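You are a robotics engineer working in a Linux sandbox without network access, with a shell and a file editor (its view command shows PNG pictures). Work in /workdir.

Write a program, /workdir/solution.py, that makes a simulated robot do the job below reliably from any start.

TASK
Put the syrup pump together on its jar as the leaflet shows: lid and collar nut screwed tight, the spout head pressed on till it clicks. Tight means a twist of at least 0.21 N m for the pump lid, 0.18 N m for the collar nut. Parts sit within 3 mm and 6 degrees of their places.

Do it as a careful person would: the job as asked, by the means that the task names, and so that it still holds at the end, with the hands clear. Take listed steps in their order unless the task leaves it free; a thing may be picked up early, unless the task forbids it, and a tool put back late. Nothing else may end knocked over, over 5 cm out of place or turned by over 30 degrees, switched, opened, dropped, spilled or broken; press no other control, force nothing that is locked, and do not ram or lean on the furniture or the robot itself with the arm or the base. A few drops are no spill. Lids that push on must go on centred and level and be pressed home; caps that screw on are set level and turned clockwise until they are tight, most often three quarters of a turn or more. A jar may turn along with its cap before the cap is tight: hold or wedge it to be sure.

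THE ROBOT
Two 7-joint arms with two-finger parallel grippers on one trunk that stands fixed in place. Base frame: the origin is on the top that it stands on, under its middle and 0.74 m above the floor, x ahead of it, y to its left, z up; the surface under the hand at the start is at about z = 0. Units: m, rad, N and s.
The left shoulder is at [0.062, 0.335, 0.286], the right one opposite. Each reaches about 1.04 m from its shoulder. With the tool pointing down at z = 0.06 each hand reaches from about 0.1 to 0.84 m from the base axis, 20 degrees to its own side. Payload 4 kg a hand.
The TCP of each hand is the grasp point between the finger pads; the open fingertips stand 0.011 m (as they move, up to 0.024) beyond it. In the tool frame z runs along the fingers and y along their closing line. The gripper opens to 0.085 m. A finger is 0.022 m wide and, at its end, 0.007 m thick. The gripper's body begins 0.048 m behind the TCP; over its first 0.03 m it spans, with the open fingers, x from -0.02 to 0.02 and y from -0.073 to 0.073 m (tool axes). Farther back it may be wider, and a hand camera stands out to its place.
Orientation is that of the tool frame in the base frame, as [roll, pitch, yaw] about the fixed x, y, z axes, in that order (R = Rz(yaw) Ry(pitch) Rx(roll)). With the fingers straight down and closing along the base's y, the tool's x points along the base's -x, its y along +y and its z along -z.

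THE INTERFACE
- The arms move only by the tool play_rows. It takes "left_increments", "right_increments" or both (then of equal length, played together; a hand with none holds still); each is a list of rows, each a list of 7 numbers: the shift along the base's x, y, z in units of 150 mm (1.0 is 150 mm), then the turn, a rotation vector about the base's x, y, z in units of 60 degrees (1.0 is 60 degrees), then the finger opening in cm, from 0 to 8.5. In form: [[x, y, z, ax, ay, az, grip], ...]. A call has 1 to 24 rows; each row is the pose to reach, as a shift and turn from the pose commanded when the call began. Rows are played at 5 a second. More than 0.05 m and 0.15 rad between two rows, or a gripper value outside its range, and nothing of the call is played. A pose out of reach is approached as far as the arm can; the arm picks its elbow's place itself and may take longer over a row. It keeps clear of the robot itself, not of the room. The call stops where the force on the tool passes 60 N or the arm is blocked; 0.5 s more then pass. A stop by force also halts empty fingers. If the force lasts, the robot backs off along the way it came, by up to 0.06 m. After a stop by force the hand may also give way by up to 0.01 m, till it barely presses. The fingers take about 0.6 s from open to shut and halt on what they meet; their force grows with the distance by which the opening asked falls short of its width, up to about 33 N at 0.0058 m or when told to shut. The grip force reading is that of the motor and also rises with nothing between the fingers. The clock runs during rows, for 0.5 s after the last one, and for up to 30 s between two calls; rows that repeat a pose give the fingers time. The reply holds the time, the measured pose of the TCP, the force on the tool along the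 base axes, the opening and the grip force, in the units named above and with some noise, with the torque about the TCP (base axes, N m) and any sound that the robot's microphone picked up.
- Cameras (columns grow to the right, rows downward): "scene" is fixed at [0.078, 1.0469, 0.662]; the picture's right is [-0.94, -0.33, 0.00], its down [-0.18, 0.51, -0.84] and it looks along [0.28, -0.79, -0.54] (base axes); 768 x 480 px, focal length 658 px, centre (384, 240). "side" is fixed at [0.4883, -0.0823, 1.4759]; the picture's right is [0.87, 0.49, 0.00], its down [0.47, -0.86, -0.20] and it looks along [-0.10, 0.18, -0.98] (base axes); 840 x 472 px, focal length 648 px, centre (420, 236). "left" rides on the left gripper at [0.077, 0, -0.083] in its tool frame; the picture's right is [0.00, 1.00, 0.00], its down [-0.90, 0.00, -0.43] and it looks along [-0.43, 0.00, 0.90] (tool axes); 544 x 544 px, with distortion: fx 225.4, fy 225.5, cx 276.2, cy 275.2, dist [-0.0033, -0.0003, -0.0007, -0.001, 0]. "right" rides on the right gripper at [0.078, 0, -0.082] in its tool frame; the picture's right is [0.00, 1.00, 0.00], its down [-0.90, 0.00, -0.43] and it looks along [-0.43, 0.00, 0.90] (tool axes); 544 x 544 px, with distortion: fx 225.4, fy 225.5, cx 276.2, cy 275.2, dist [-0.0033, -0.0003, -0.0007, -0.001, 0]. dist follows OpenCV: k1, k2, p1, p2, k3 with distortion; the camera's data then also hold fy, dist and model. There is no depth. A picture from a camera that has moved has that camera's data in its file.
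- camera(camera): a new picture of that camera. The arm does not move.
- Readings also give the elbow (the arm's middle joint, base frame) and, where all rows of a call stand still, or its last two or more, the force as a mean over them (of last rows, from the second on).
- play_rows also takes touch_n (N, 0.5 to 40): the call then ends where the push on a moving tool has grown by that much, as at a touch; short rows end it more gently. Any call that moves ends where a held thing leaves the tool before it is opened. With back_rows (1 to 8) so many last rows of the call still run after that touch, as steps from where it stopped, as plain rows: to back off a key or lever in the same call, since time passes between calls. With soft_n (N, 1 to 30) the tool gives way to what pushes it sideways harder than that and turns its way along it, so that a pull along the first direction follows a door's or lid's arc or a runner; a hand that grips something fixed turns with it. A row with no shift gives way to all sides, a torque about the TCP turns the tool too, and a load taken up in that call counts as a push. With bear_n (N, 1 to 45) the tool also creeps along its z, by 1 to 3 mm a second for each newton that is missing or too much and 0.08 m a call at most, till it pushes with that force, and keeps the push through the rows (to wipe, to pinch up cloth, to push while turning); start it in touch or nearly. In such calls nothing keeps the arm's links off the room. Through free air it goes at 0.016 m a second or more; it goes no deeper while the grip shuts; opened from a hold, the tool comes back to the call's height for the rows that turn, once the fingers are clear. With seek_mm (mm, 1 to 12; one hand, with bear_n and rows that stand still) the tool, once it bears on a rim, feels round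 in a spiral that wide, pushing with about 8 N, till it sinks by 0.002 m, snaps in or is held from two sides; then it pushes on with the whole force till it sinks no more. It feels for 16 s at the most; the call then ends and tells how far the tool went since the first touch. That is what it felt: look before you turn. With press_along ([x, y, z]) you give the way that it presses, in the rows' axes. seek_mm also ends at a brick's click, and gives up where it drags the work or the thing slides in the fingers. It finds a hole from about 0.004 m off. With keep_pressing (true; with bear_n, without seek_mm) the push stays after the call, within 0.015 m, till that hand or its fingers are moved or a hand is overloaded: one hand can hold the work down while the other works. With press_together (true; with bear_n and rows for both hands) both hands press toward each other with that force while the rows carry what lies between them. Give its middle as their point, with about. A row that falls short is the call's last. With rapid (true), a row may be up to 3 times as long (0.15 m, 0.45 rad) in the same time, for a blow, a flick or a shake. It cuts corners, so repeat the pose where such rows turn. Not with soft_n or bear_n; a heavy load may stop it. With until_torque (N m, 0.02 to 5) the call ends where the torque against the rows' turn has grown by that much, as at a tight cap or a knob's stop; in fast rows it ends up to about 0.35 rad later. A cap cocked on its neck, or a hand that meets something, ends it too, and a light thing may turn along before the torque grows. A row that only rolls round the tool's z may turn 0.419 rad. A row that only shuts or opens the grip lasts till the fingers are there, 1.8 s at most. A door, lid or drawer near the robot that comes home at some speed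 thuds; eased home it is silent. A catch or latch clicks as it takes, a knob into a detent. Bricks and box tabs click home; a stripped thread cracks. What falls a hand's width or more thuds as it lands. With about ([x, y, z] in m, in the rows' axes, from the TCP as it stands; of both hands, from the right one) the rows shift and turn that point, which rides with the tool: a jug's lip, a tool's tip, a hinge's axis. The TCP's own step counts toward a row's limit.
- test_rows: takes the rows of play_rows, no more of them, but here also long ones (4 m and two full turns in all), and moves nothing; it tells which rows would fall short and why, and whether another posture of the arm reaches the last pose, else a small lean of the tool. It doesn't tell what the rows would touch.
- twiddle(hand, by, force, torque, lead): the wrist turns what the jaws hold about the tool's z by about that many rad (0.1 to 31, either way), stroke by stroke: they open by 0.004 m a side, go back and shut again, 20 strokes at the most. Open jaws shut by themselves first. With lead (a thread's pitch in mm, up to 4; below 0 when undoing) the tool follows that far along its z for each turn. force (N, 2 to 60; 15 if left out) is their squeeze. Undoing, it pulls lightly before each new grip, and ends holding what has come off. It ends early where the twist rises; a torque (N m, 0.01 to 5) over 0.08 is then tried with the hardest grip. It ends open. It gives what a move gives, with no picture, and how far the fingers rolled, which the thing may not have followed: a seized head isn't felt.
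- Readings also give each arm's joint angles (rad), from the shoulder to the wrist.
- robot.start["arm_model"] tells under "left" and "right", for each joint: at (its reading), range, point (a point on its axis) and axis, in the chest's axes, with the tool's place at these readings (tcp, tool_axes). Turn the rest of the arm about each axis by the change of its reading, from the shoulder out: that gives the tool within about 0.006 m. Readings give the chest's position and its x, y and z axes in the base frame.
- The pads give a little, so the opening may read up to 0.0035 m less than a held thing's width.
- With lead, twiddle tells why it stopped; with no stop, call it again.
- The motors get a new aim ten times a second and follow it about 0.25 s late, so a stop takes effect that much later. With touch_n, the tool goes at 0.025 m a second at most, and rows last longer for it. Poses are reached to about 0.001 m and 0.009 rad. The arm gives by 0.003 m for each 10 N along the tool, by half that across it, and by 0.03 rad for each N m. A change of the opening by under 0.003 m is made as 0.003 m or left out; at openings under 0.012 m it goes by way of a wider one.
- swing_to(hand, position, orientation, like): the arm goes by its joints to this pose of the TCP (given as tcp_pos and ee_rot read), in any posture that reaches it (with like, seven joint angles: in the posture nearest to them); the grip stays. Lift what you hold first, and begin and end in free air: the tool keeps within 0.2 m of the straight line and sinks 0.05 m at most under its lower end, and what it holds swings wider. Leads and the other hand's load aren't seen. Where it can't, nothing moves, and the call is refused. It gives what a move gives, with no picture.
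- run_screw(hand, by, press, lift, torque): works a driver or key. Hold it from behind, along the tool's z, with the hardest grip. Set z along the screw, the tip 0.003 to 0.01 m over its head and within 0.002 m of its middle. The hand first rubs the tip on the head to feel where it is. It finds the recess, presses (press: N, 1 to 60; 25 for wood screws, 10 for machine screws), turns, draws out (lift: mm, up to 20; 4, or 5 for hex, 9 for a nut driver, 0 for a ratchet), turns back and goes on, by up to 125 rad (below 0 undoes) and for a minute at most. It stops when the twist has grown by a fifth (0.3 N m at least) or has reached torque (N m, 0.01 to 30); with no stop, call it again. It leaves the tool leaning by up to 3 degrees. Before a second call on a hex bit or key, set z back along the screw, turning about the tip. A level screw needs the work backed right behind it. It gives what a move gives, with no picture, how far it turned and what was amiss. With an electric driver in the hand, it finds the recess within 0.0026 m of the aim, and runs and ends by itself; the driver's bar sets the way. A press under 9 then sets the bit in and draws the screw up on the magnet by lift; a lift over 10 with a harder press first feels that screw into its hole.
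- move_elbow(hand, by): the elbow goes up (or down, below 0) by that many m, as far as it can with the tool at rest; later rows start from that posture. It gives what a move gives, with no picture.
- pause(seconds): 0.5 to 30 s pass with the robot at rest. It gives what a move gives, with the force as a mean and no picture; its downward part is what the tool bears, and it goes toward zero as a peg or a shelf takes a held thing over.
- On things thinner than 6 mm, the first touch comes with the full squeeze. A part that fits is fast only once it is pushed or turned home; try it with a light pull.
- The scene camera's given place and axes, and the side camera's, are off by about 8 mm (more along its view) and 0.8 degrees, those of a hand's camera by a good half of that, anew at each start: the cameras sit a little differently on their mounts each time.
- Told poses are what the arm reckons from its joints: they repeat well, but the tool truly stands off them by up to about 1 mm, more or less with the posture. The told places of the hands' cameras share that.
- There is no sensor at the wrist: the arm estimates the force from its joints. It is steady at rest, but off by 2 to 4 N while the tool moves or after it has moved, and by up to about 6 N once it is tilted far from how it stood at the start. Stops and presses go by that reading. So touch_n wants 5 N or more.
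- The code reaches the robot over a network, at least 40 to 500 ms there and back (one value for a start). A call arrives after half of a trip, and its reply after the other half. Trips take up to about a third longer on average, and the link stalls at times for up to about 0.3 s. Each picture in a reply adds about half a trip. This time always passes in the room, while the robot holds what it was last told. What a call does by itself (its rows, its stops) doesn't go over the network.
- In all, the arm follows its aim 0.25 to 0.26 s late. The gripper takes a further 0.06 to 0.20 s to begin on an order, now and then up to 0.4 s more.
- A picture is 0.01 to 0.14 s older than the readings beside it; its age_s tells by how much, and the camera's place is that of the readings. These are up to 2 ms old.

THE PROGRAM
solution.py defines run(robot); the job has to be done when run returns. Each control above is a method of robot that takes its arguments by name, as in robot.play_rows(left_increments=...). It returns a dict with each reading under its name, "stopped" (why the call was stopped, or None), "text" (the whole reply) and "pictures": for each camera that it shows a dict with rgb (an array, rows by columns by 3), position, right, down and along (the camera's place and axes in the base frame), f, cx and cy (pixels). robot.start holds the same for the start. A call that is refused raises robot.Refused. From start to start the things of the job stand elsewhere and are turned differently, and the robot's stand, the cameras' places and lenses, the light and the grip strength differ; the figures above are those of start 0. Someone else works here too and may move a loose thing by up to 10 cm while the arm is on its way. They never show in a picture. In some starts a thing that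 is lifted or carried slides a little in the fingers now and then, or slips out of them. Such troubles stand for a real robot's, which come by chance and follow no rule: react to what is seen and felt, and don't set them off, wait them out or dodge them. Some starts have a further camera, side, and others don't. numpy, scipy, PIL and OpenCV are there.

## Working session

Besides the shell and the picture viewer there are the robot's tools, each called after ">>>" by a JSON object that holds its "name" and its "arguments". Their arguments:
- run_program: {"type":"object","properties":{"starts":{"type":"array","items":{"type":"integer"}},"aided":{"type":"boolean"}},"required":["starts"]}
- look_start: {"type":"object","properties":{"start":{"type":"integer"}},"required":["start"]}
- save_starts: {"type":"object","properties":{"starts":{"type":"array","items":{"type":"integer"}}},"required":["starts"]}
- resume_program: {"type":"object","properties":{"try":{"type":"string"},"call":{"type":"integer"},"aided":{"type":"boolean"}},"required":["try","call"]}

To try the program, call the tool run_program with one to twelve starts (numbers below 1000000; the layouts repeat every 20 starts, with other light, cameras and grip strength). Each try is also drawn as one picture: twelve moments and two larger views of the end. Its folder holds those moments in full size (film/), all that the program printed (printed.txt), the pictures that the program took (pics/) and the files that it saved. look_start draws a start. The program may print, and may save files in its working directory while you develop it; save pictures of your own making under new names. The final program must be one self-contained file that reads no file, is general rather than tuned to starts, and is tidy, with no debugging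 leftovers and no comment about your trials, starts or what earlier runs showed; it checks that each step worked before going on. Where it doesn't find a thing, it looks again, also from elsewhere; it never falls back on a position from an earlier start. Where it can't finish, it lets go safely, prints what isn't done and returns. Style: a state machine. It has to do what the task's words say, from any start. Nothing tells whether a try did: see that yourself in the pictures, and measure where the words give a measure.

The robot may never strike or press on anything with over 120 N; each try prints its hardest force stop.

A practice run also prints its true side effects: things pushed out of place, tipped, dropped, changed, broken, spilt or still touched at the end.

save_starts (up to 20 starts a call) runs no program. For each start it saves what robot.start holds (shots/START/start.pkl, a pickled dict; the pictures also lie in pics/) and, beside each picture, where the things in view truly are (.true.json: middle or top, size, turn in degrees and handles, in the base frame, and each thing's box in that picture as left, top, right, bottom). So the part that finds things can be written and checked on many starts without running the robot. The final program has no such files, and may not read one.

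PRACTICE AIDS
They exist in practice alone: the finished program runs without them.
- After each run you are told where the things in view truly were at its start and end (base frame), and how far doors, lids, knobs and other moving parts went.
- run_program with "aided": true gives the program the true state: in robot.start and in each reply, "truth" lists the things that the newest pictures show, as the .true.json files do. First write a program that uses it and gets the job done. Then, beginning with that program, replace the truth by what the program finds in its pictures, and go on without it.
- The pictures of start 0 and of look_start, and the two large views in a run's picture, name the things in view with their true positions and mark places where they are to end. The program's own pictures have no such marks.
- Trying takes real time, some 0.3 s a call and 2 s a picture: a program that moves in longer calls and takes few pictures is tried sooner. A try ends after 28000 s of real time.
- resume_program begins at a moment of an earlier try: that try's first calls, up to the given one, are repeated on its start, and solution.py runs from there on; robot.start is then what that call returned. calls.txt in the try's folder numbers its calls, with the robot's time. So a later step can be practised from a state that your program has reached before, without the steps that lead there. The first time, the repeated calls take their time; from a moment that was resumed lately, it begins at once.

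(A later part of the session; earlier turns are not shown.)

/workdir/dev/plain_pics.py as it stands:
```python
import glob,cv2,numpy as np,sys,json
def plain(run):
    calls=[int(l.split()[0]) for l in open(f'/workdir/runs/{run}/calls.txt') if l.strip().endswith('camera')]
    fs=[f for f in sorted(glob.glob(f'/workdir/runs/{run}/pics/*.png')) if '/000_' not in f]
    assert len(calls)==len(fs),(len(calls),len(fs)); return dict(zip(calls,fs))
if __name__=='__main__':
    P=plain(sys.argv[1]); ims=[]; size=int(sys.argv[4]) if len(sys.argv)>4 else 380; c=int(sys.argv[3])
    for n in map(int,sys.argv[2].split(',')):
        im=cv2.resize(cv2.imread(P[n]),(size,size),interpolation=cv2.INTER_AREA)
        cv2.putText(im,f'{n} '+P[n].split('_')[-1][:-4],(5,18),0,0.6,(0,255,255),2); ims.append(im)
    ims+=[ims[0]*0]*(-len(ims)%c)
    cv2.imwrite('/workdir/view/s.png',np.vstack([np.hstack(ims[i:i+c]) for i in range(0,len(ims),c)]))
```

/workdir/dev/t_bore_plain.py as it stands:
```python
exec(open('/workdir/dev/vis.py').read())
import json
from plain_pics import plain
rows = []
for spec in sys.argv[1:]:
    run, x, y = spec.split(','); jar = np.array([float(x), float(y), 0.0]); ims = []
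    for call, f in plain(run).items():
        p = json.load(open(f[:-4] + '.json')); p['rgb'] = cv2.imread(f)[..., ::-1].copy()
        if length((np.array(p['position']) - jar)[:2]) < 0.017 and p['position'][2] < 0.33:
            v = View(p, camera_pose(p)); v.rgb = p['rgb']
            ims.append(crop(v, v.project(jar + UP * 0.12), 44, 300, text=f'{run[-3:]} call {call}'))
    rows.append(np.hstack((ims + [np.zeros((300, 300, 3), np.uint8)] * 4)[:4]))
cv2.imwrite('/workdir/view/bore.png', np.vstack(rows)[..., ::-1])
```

>>> {"name": "run_program", "arguments": {"starts": [244,245,246,247,248,249,250,251,252,253,254,255]}}

```text
start 244: the program ran to its end; ended at 732 s after 376 calls; force stops 0; side effects: none; picture: runs/051_start244/film.png
truly, at the start (base frame, m): syrup jar middle [0.174, -0.012, 0.058], turned 79.0 degrees; pump barrel middle [0.293, -0.306, 0.014], turned -89.0 degrees; valve ball middle [0.215, -0.289, 0.007], turned 9.0 degrees; pump spring middle [0.252, -0.205, 0.023], turned -66.0 degrees; pump plunger middle [0.349, -0.206, 0.054], turned -93.0 degrees; guide bush middle [0.523, -0.121, 0.013], turned 121.0 degrees; portion ring middle [0.17, -0.171, 0.008], turned -82.0 degrees; pump lid middle [0.162, 0.194, 0.022], turned 85.0 degrees; collar nut middle [0.236, 0.385, 0.014], turned -131.0 degrees; spout head middle [0.413, 0.063, 0.013], turned -138.0 degrees; drain rack middle [0.351, -0.181, 0.027], turned -93.0 degrees; leaflet middle [0.461, 0.402, 0.133], turned -79.0 degrees
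truly, at the end (base frame, m): syrup jar middle [0.174, -0.012, 0.058], turned 79.0 degrees; pump barrel middle [0.173, -0.012, 0.088], turned -74.0 degrees; pump spring middle [0.174, -0.011, 0.109], turned -77.0 degrees; pump plunger middle [0.173, -0.012, 0.177], turned -91.0 degrees; guide bush middle [0.173, -0.012, 0.162], turned -151.0 degrees; portion ring middle [0.173, -0.012, 0.182], turned -134.0 degrees; pump lid middle [0.174, -0.012, 0.127], turned -59.0 degrees; collar nut middle [0.174, -0.012, 0.15], turned -116.0 degrees; spout head middle [0.179, 0.02, 0.224], turned 79.0 degrees
set_down: the pump barrel slipped out of the fingers
the pump is put together

start 245: the program ran to its end; ended at 620 s after 350 calls; force stops 0; side effects: none; picture: runs/051_start245/film.png
truly, at the start (base frame, m): syrup jar middle [0.195, 0.096, 0.058], turned -156.0 degrees; pump barrel middle [0.511, -0.142, 0.014], turned 105.0 degrees; valve ball middle [0.289, 0.229, 0.007], turned -61.0 degrees; pump spring middle [0.407, 0.169, 0.023], turned -105.0 degrees; pump plunger middle [0.449, -0.009, 0.054], turned -93.0 degrees; guide bush middle [0.277, -0.033, 0.013], turned -28.0 degrees; portion ring middle [0.28, -0.107, 0.008], turned -22.0 degrees; pump lid middle [0.302, 0.368, 0.022], turned 88.0 degrees; collar nut middle [0.219, 0.25, 0.014], turned -27.0 degrees; spout head middle [0.131, 0.532, 0.013], turned 34.0 degrees; leaflet middle [0.565, 0.4, 0.133], turned -92.0 degrees; drain rack middle [0.45, 0.016, 0.027], turned -93.0 degrees
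truly, at the end (base frame, m): syrup jar middle [0.195, 0.096, 0.058], turned -156.0 degrees; pump barrel middle [0.196, 0.096, 0.088], turned 156.0 degrees; pump spring middle [0.196, 0.097, 0.109], turned -118.0 degrees; pump plunger middle [0.196, 0.096, 0.177], turned -74.0 degrees; guide bush middle [0.196, 0.096, 0.162], turned 3.0 degrees; portion ring middle [0.196, 0.095, 0.182], turned 14.0 degrees; pump lid middle [0.195, 0.096, 0.127], turned -116.0 degrees; collar nut middle [0.195, 0.096, 0.15], turned -16.0 degrees; spout head middle [0.166, 0.082, 0.224], turned -156.0 degrees; leaflet middle [0.565, 0.4, 0.133], turned -92.0 degrees
check: the spout head is not in its place
the pump is put together

start 246: the program ran to its end; ended at 713 s after 360 calls; force stops 0; side effects: none; picture: runs/051_start246/film.png
truly, at the start (base frame, m): syrup jar middle [0.373, 0.082, 0.058], turned -80.0 degrees; pump barrel middle [0.434, -0.133, 0.016], turned -27.0 degrees; valve ball middle [0.431, -0.383, 0.007], turned 87.0 degrees; pump spring middle [0.489, -0.291, 0.023], turned 59.0 degrees; pump plunger middle [0.371, -0.211, 0.054], turned -91.0 degrees; guide bush middle [0.218, -0.306, 0.013], turned -83.0 degrees; portion ring middle [0.442, -0.273, 0.008], turned -125.0 degrees; pump lid middle [0.374, 0.303, 0.022], turned -87.0 degrees; collar nut middle [0.192, 0.177, 0.014], turned 124.0 degrees; spout head middle [0.194, 0.043, 0.013], turned -132.0 degrees; drain rack middle [0.372, -0.186, 0.027], turned -91.0 degrees; leaflet middle [0.629, 0.252, 0.133], turned -94.0 degrees
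truly, at the end (base frame, m): syrup jar middle [0.373, 0.082, 0.058], turned -80.0 degrees; pump barrel middle [0.373, 0.082, 0.088], turned 62.0 degrees; pump spring middle [0.373, 0.083, 0.109], turned 155.0 degrees; pump plunger middle [0.372, 0.083, 0.177], turned -83.0 degrees; guide bush middle [0.373, 0.082, 0.162], turned -146.0 degrees; portion ring middle [0.373, 0.082, 0.182], turned -124.0 degrees; pump lid middle [0.373, 0.082, 0.127], turned 92.0 degrees; collar nut middle [0.373, 0.082, 0.15], turned 163.0 degrees; spout head middle [0.377, 0.051, 0.224], turned -81.0 degrees
approach: the guide bush is not where it was
the pump is put together

start 247: the program ran to its end; ended at 599 s after 314 calls; force stops 0; side effects: none; picture: runs/051_start247/film.png
truly, at the start (base frame, m): syrup jar middle [0.257, 0.205, 0.058], turned -45.0 degrees; pump barrel middle [0.329, -0.202, 0.014], turned 163.0 degrees; valve ball middle [0.228, -0.136, 0.007], turned 91.0 degrees; pump spring middle [0.403, 0.017, 0.023], turned 124.0 degrees; pump plunger middle [0.424, -0.162, 0.054], turned -107.0 degrees; guide bush middle [0.318, -0.147, 0.013], turned -120.0 degrees; portion ring middle [0.174, 0.062, 0.008], turned -142.0 degrees; pump lid middle [0.266, 0.427, 0.022], turned 49.0 degrees; collar nut middle [0.562, 0.111, 0.014], turned 9.0 degrees; spout head middle [0.428, 0.178, 0.013], turned -110.0 degrees; leaflet middle [0.638, 0.409, 0.133], turned -90.0 degrees; drain rack middle [0.432, -0.138, 0.027], turned -107.0 degrees
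truly, at the end (base frame, m): syrup jar middle [0.256, 0.204, 0.058], turned -45.0 degrees; pump barrel middle [0.255, 0.204, 0.088], turned 124.0 degrees; valve ball middle [0.255, 0.204, 0.091], turned 89.0 degrees; pump spring middle [0.255, 0.204, 0.109], turned 155.0 degrees; pump plunger middle [0.255, 0.204, 0.177], turned -32.0 degrees; guide bush middle [0.255, 0.204, 0.162], turned -46.0 degrees; portion ring middle [0.256, 0.204, 0.182], turned -156.0 degrees; pump lid middle [0.256, 0.204, 0.127], turned -160.0 degrees; collar nut middle [0.256, 0.204, 0.15], turned 43.0 degrees; spout head middle [0.278, 0.182, 0.224], turned -44.0 degrees
the pump is put together

start 248: the program ran to its end; ended at 618 s after 327 calls; force stops 0; side effects: none; picture: runs/051_start248/film.png
truly, at the start (base frame, m): syrup jar middle [0.274, 0.041, 0.058], turned -86.0 degrees; pump barrel middle [0.331, -0.34, 0.014], turned -36.0 degrees; valve ball middle [0.188, -0.103, 0.007], turned -76.0 degrees; pump spring middle [0.561, -0.142, 0.023], turned -16.0 degrees; pump plunger middle [0.329, -0.186, 0.054], turned -88.0 degrees; guide bush middle [0.415, -0.23, 0.013], turned -130.0 degrees; portion ring middle [0.269, -0.288, 0.008], turned 75.0 degrees; pump lid middle [0.332, 0.223, 0.022], turned 6.0 degrees; collar nut middle [0.156, 0.282, 0.014], turned -1.0 degrees; spout head middle [0.503, -0.036, 0.013], turned -59.0 degrees; drain rack middle [0.328, -0.161, 0.027], turned -88.0 degrees; leaflet middle [0.637, 0.293, 0.133], turned -89.0 degrees
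truly, at the end (base frame, m): syrup jar middle [0.274, 0.041, 0.058], turned -86.0 degrees; pump barrel middle [0.274, 0.041, 0.088], turned -138.0 degrees; pump spring middle [0.274, 0.04, 0.109], turned -9.0 degrees; pump plunger middle [0.274, 0.041, 0.177], turned -92.0 degrees; guide bush middle [0.274, 0.041, 0.162], turned -115.0 degrees; portion ring middle [0.274, 0.041, 0.182], turned 61.0 degrees; pump lid middle [0.274, 0.041, 0.127], turned -170.0 degrees; collar nut middle [0.274, 0.041, 0.15], turned 26.0 degrees; spout head middle [0.275, 0.009, 0.224], turned -87.0 degrees
the pump is put together

start 249: the program ran to its end; ended at 639 s after 328 calls; force stops 0; side effects: none; picture: runs/051_start249/film.png
truly, at the start (base frame, m): syrup jar middle [0.384, 0.086, 0.058], turned -90.0 degrees; pump barrel middle [0.251, 0.051, 0.014], turned 161.0 degrees; valve ball middle [0.437, -0.016, 0.007], turned 36.0 degrees; pump spring middle [0.281, -0.167, 0.023], turned 126.0 degrees; pump plunger middle [0.428, -0.225, 0.054], turned -78.0 degrees; guide bush middle [0.327, -0.065, 0.013], turned 158.0 degrees; portion ring middle [0.273, -0.229, 0.008], turned 0.0 degrees; pump lid middle [0.411, 0.307, 0.022], turned -22.0 degrees; collar nut middle [0.219, -0.077, 0.014], turned -111.0 degrees; spout head middle [0.251, 0.246, 0.013], turned 159.0 degrees; drain rack middle [0.423, -0.2, 0.027], turned -78.0 degrees; leaflet middle [0.648, 0.344, 0.133], turned -85.0 degrees
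truly, at the end (base frame, m): syrup jar middle [0.385, 0.086, 0.058], turned -90.0 degrees; pump barrel middle [0.385, 0.085, 0.088], turned 171.0 degrees; valve ball middle [0.385, 0.085, 0.091], turned -133.0 degrees; pump spring middle [0.386, 0.085, 0.109], turned 94.0 degrees; pump plunger middle [0.385, 0.086, 0.177], turned -17.0 degrees; guide bush middle [0.385, 0.086, 0.162], turned 128.0 degrees; portion ring middle [0.385, 0.085, 0.182], turned -45.0 degrees; pump lid middle [0.385, 0.086, 0.127], turned 146.0 degrees; collar nut middle [0.385, 0.086, 0.15], turned -177.0 degrees; spout head middle [0.385, 0.054, 0.224], turned -90.0 degrees
the pump is put together

start 250: the program ran to its end; ended at 606 s after 344 calls; force stops 0; side effects: none; picture: runs/051_start250/film.png
truly, at the start (base frame, m): syrup jar middle [0.352, 0.223, 0.058], turned 91.0 degrees; pump barrel middle [0.146, -0.002, 0.014], turned -89.0 degrees; valve ball middle [0.343, -0.238, 0.007], turned 65.0 degrees; pump spring middle [0.18, 0.115, 0.023], turned -78.0 degrees; pump plunger middle [0.309, -0.031, 0.054], turned -105.0 degrees; guide bush middle [0.539, 0.086, 0.013], turned 104.0 degrees; portion ring middle [0.27, -0.157, 0.008], turned -136.0 degrees; pump lid middle [0.347, 0.384, 0.022], turned 83.0 degrees; collar nut middle [0.194, 0.225, 0.014], turned 11.0 degrees; spout head middle [0.152, 0.451, 0.013], turned -132.0 degrees; leaflet middle [0.541, 0.367, 0.133], turned -90.0 degrees; drain rack middle [0.315, -0.007, 0.027], turned -105.0 degrees
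truly, at the end (base frame, m): syrup jar middle [0.352, 0.222, 0.058], turned 91.0 degrees; pump barrel middle [0.353, 0.222, 0.088], turned -33.0 degrees; valve ball middle [0.353, 0.222, 0.091], turned -46.0 degrees; pump spring middle [0.354, 0.222, 0.109], turned -73.0 degrees; pump plunger middle [0.353, 0.222, 0.177], turned -45.0 degrees; guide bush middle [0.353, 0.222, 0.162], turned 149.0 degrees; portion ring middle [0.353, 0.222, 0.182], turned -43.0 degrees; pump lid middle [0.352, 0.222, 0.127], turned -87.0 degrees; collar nut middle [0.352, 0.222, 0.15], turned -22.0 degrees; spout head middle [0.352, 0.254, 0.224], turned 91.0 degrees; leaflet middle [0.541, 0.367, 0.133], turned -90.0 degrees
the pump is put together

start 251: the program ran to its end; ended at 704 s after 344 calls; force stops 0; side effects: none; picture: runs/051_start251/film.png
truly, at the start (base frame, m): syrup jar middle [0.34, 0.076, 0.058], turned -95.0 degrees; pump barrel middle [0.397, -0.227, 0.016], turned 49.0 degrees; valve ball middle [0.246, -0.231, 0.007], turned -121.0 degrees; pump spring middle [0.439, -0.031, 0.023], turned -173.0 degrees; pump plunger middle [0.463, -0.24, 0.054], turned -109.0 degrees; guide bush middle [0.176, -0.007, 0.013], turned 178.0 degrees; portion ring middle [0.333, -0.111, 0.008], turned 120.0 degrees; pump lid middle [0.36, 0.278, 0.022], turned -81.0 degrees; collar nut middle [0.192, 0.116, 0.014], turned 48.0 degrees; spout head middle [0.177, 0.433, 0.013], turned 117.0 degrees; drain rack middle [0.472, -0.217, 0.027], turned -109.0 degrees; leaflet middle [0.591, 0.422, 0.133], turned -95.0 degrees
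truly, at the end (base frame, m): syrup jar middle [0.341, 0.076, 0.058], turned -95.0 degrees; pump barrel middle [0.34, 0.076, 0.088], turned -123.0 degrees; pump spring middle [0.34, 0.075, 0.109], turned -153.0 degrees; pump plunger middle [0.34, 0.076, 0.177], turned -104.0 degrees; guide bush middle [0.34, 0.076, 0.162], turned 179.0 degrees; portion ring middle [0.34, 0.076, 0.182], turned 104.0 degrees; pump lid middle [0.341, 0.076, 0.127], turned 109.0 degrees; collar nut middle [0.341, 0.076, 0.15], turned 13.0 degrees; spout head middle [0.337, 0.044, 0.223], turned -95.0 degrees
the pump is put together

start 252: the program ran to its end; ended at 595 s after 329 calls; force stops 0; side effects: none; picture: runs/051_start252/film.png
truly, at the start (base frame, m): syrup jar middle [0.448, -0.124, 0.058], turned 80.0 degrees; pump barrel middle [0.257, -0.122, 0.016], turned -2.0 degrees; valve ball middle [0.247, -0.03, 0.015], turned 36.0 degrees; pump spring middle [0.392, 0.19, 0.023], turned -53.0 degrees; pump plunger middle [0.225, -0.08, 0.054], turned -144.0 degrees; guide bush middle [0.621, -0.039, 0.013], turned -103.0 degrees; portion ring middle [0.517, 0.127, 0.008], turned 164.0 degrees; pump lid middle [0.736, -0.102, 0.022], turned 69.0 degrees; collar nut middle [0.421, 0.04, 0.014], turned -56.0 degrees; spout head middle [0.549, 0.219, 0.013], turned 13.0 degrees; leaflet middle [0.623, -0.339, 0.133], turned -177.0 degrees; drain rack middle [0.245, -0.065, 0.027], turned -144.0 degrees
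truly, at the end (base frame, m): syrup jar middle [0.448, -0.123, 0.058], turned 80.0 degrees; pump barrel middle [0.448, -0.123, 0.088], turned 48.0 degrees; valve ball middle [0.448, -0.123, 0.091], turned 29.0 degrees; pump spring middle [0.448, -0.123, 0.109], turned -15.0 degrees; pump plunger middle [0.448, -0.123, 0.177], turned -151.0 degrees; guide bush middle [0.448, -0.123, 0.162], turned -73.0 degrees; portion ring middle [0.448, -0.123, 0.182], turned 104.0 degrees; pump lid middle [0.448, -0.123, 0.127], turned -125.0 degrees; collar nut middle [0.448, -0.123, 0.15], turned -60.0 degrees; spout head middle [0.453, -0.091, 0.223], turned 80.0 degrees
the pump is put together

start 253: the program ran to its end; ended at 656 s after 324 calls; force stops 0; side effects: none; picture: runs/051_start253/film.png
truly, at the start (base frame, m): syrup jar middle [0.531, 0.027, 0.058], turned 167.0 degrees; pump barrel middle [0.376, -0.184, 0.014], turned -140.0 degrees; valve ball middle [0.24, -0.05, 0.007], turned 110.0 degrees; pump spring middle [0.317, 0.079, 0.023], turned -89.0 degrees; pump plunger middle [0.176, -0.153, 0.054], turned -170.0 degrees; guide bush middle [0.442, -0.187, 0.013], turned -39.0 degrees; portion ring middle [0.37, 0.022, 0.008], turned -17.0 degrees; pump lid middle [0.745, -0.063, 0.022], turned 95.0 degrees; collar nut middle [0.474, -0.106, 0.014], turned -17.0 degrees; spout head middle [0.674, 0.14, 0.013], turned -97.0 degrees; drain rack middle [0.201, -0.149, 0.027], turned -170.0 degrees; leaflet middle [0.758, -0.333, 0.133], turned 178.0 degrees
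truly, at the end (base frame, m): syrup jar middle [0.532, 0.027, 0.058], turned 168.0 degrees; pump barrel middle [0.531, 0.027, 0.088], turned -128.0 degrees; pump spring middle [0.532, 0.027, 0.109], turned -117.0 degrees; pump plunger middle [0.532, 0.027, 0.177], turned 90.0 degrees; guide bush middle [0.532, 0.027, 0.162], turned -70.0 degrees; portion ring middle [0.532, 0.028, 0.182], turned 29.0 degrees; pump lid middle [0.532, 0.027, 0.127], turned -85.0 degrees; collar nut middle [0.532, 0.027, 0.15], turned -55.0 degrees; spout head middle [0.5, 0.034, 0.223], turned 168.0 degrees
the pump is put together

start 254: the program ran to its end; ended at 747 s after 389 calls; force stops 0; side effects: none; picture: runs/051_start254/film.png
truly, at the start (base frame, m): syrup jar middle [0.171, 0.081, 0.058], turned 98.0 degrees; pump barrel middle [0.482, -0.011, 0.014], turned -170.0 degrees; valve ball middle [0.192, -0.025, 0.007], turned -128.0 degrees; pump spring middle [0.201, -0.107, 0.023], turned -161.0 degrees; pump plunger middle [0.451, -0.096, 0.054], turned -57.0 degrees; guide bush middle [0.273, -0.215, 0.013], turned 63.0 degrees; portion ring middle [0.44, -0.241, 0.008], turned 176.0 degrees; pump lid middle [0.337, 0.393, 0.022], turned 157.0 degrees; collar nut middle [0.205, 0.235, 0.014], turned 26.0 degrees; spout head middle [0.295, 0.18, 0.013], turned 101.0 degrees; drain rack middle [0.438, -0.074, 0.027], turned -57.0 degrees; leaflet middle [0.636, 0.44, 0.133], turned -92.0 degrees
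truly, at the end (base frame, m): syrup jar middle [0.17, 0.08, 0.058], turned 97.0 degrees; pump barrel middle [0.169, 0.08, 0.088], turned -84.0 degrees; valve ball middle [0.169, 0.08, 0.092], turned -59.0 degrees; pump spring middle [0.168, 0.08, 0.109], turned -172.0 degrees; pump plunger middle [0.169, 0.079, 0.177], turned -123.0 degrees; guide bush middle [0.169, 0.08, 0.162], turned 65.0 degrees; portion ring middle [0.169, 0.08, 0.182], turned 117.0 degrees; pump lid middle [0.17, 0.08, 0.127], turned -53.0 degrees; collar nut middle [0.17, 0.08, 0.15], turned 22.0 degrees; spout head middle [0.165, 0.111, 0.224], turned 97.0 degrees
approach: the spout head is not where it was
check: the spout head is not in its place
the pump is put together

start 255: the program ran to its end; ended at 719 s after 355 calls; force stops 0; side effects: none; picture: runs/051_start255/film.png
truly, at the start (base frame, m): syrup jar middle [0.265, 0.141, 0.058], turned 114.0 degrees; pump barrel middle [0.275, -0.241, 0.014], turned -91.0 degrees; valve ball middle [0.239, -0.18, 0.007], turned 149.0 degrees; pump spring middle [0.254, 0.005, 0.023], turned 11.0 degrees; pump plunger middle [0.347, -0.146, 0.054], turned -91.0 degrees; guide bush middle [0.425, 0.015, 0.013], turned 78.0 degrees; portion ring middle [0.21, -0.059, 0.008], turned -70.0 degrees; pump lid middle [0.319, 0.351, 0.022], turned -107.0 degrees; collar nut middle [0.114, 0.129, 0.014], turned 116.0 degrees; spout head middle [0.177, 0.345, 0.013], turned 32.0 degrees; leaflet middle [0.546, 0.347, 0.133], turned -87.0 degrees; drain rack middle [0.348, -0.121, 0.027], turned -91.0 degrees
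truly, at the end (base frame, m): syrup jar middle [0.265, 0.141, 0.058], turned 114.0 degrees; pump barrel middle [0.266, 0.141, 0.088], turned -139.0 degrees; valve ball middle [0.266, 0.141, 0.091], turned 36.0 degrees; pump spring middle [0.266, 0.141, 0.109], turned 36.0 degrees; pump plunger middle [0.266, 0.14, 0.177], turned -45.0 degrees; guide bush middle [0.266, 0.141, 0.162], turned 49.0 degrees; portion ring middle [0.266, 0.141, 0.182], turned -71.0 degrees; pump lid middle [0.265, 0.141, 0.127], turned 83.0 degrees; collar nut middle [0.265, 0.141, 0.15], turned 98.0 degrees; spout head middle [0.254, 0.17, 0.224], turned 113.0 degrees
the pump is put together
```

```bash
cd /workdir && export OMP_NUM_THREADS=1 && python3 dev/t_bore_plain.py 051_start244,0.174,-0.012 051_start245,0.195,0.096 051_start246,0.373,0.082 051_start248,0.274,0.041 051_start251,0.341,0.076 051_start253,0.532,0.027 && python3 -c "
import cv2,numpy as np
i=cv2.imread('view/bore.png'); i=np.hstack([i[:900,:600],i[900:,:600]]); cv2.imwrite('view/bore.png',i)"; tail -32 runs/051_start245/calls.txt | tr '\n' ';'; echo; tail -45 runs/051_start254/calls.txt | tr '\n' ';'
```

```text
319 571.5 s play_rows;320 571.6 s camera;321 573.5 s play_rows;322 574.3 s play_rows;323 574.4 s camera;324 579.4 s play_rows;325 580.1 s play_rows;326 580.2 s camera;327 585.1 s play_rows;328 585.9 s play_rows;329 586.0 s camera;330 590.8 s play_rows;331 591.6 s play_rows;332 591.7 s camera;333 593.0 s play_rows;334 593.8 s play_rows;335 593.9 s camera;336 595.1 s play_rows;337 596.9 s play_rows;338 598.3 s play_rows;339 599.1 s play_rows;340 599.9 s play_rows;341 601.0 s play_rows;342 602.0 s play_rows;343 604.6 s play_rows;344 609.0 s play_rows;345 610.5 s play_rows;346 610.6 s camera;347 614.8 s play_rows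;348 615.5 s play_rows;349 615.6 s camera;350 619.5 s play_rows;
345 674.5 s play_rows;346 675.4 s play_rows;347 678.7 s play_rows;348 679.6 s play_rows;349 679.8 s camera;350 681.9 s play_rows;351 683.6 s play_rows;352 685.5 s play_rows;353 687.4 s play_rows;354 689.3 s play_rows;355 690.2 s play_rows;356 691.9 s play_rows;357 693.0 s play_rows;358 693.9 s play_rows;359 694.0 s camera;360 695.9 s play_rows;361 696.8 s play_rows;362 696.9 s camera;363 702.6 s play_rows;364 703.5 s play_rows;365 703.7 s camera;366 709.9 s play_rows;367 710.8 s play_rows;368 711.0 s camera;369 717.3 s play_rows;370 718.2 s play_rows;371 718.4 s camera;372 719.9 s play_rows;373 720.8 s play_rows;374 721.0 s camera;375 722.5 s play_rows;376 724.5 s play_rows;377 725.8 s play_rows;378 726.7 s play_rows;379 727.6 s play_rows;380 728.9 s play_rows;381 729.9 s play_rows;382 734.5 s play_rows;383 737.8 s play_rows;384 738.7 s play_rows;385 738.9 s camera;386 742.3 s play_rows;387 743.2 s play_rows;388 743.4 s camera;389 746.9 s play_rows;
```

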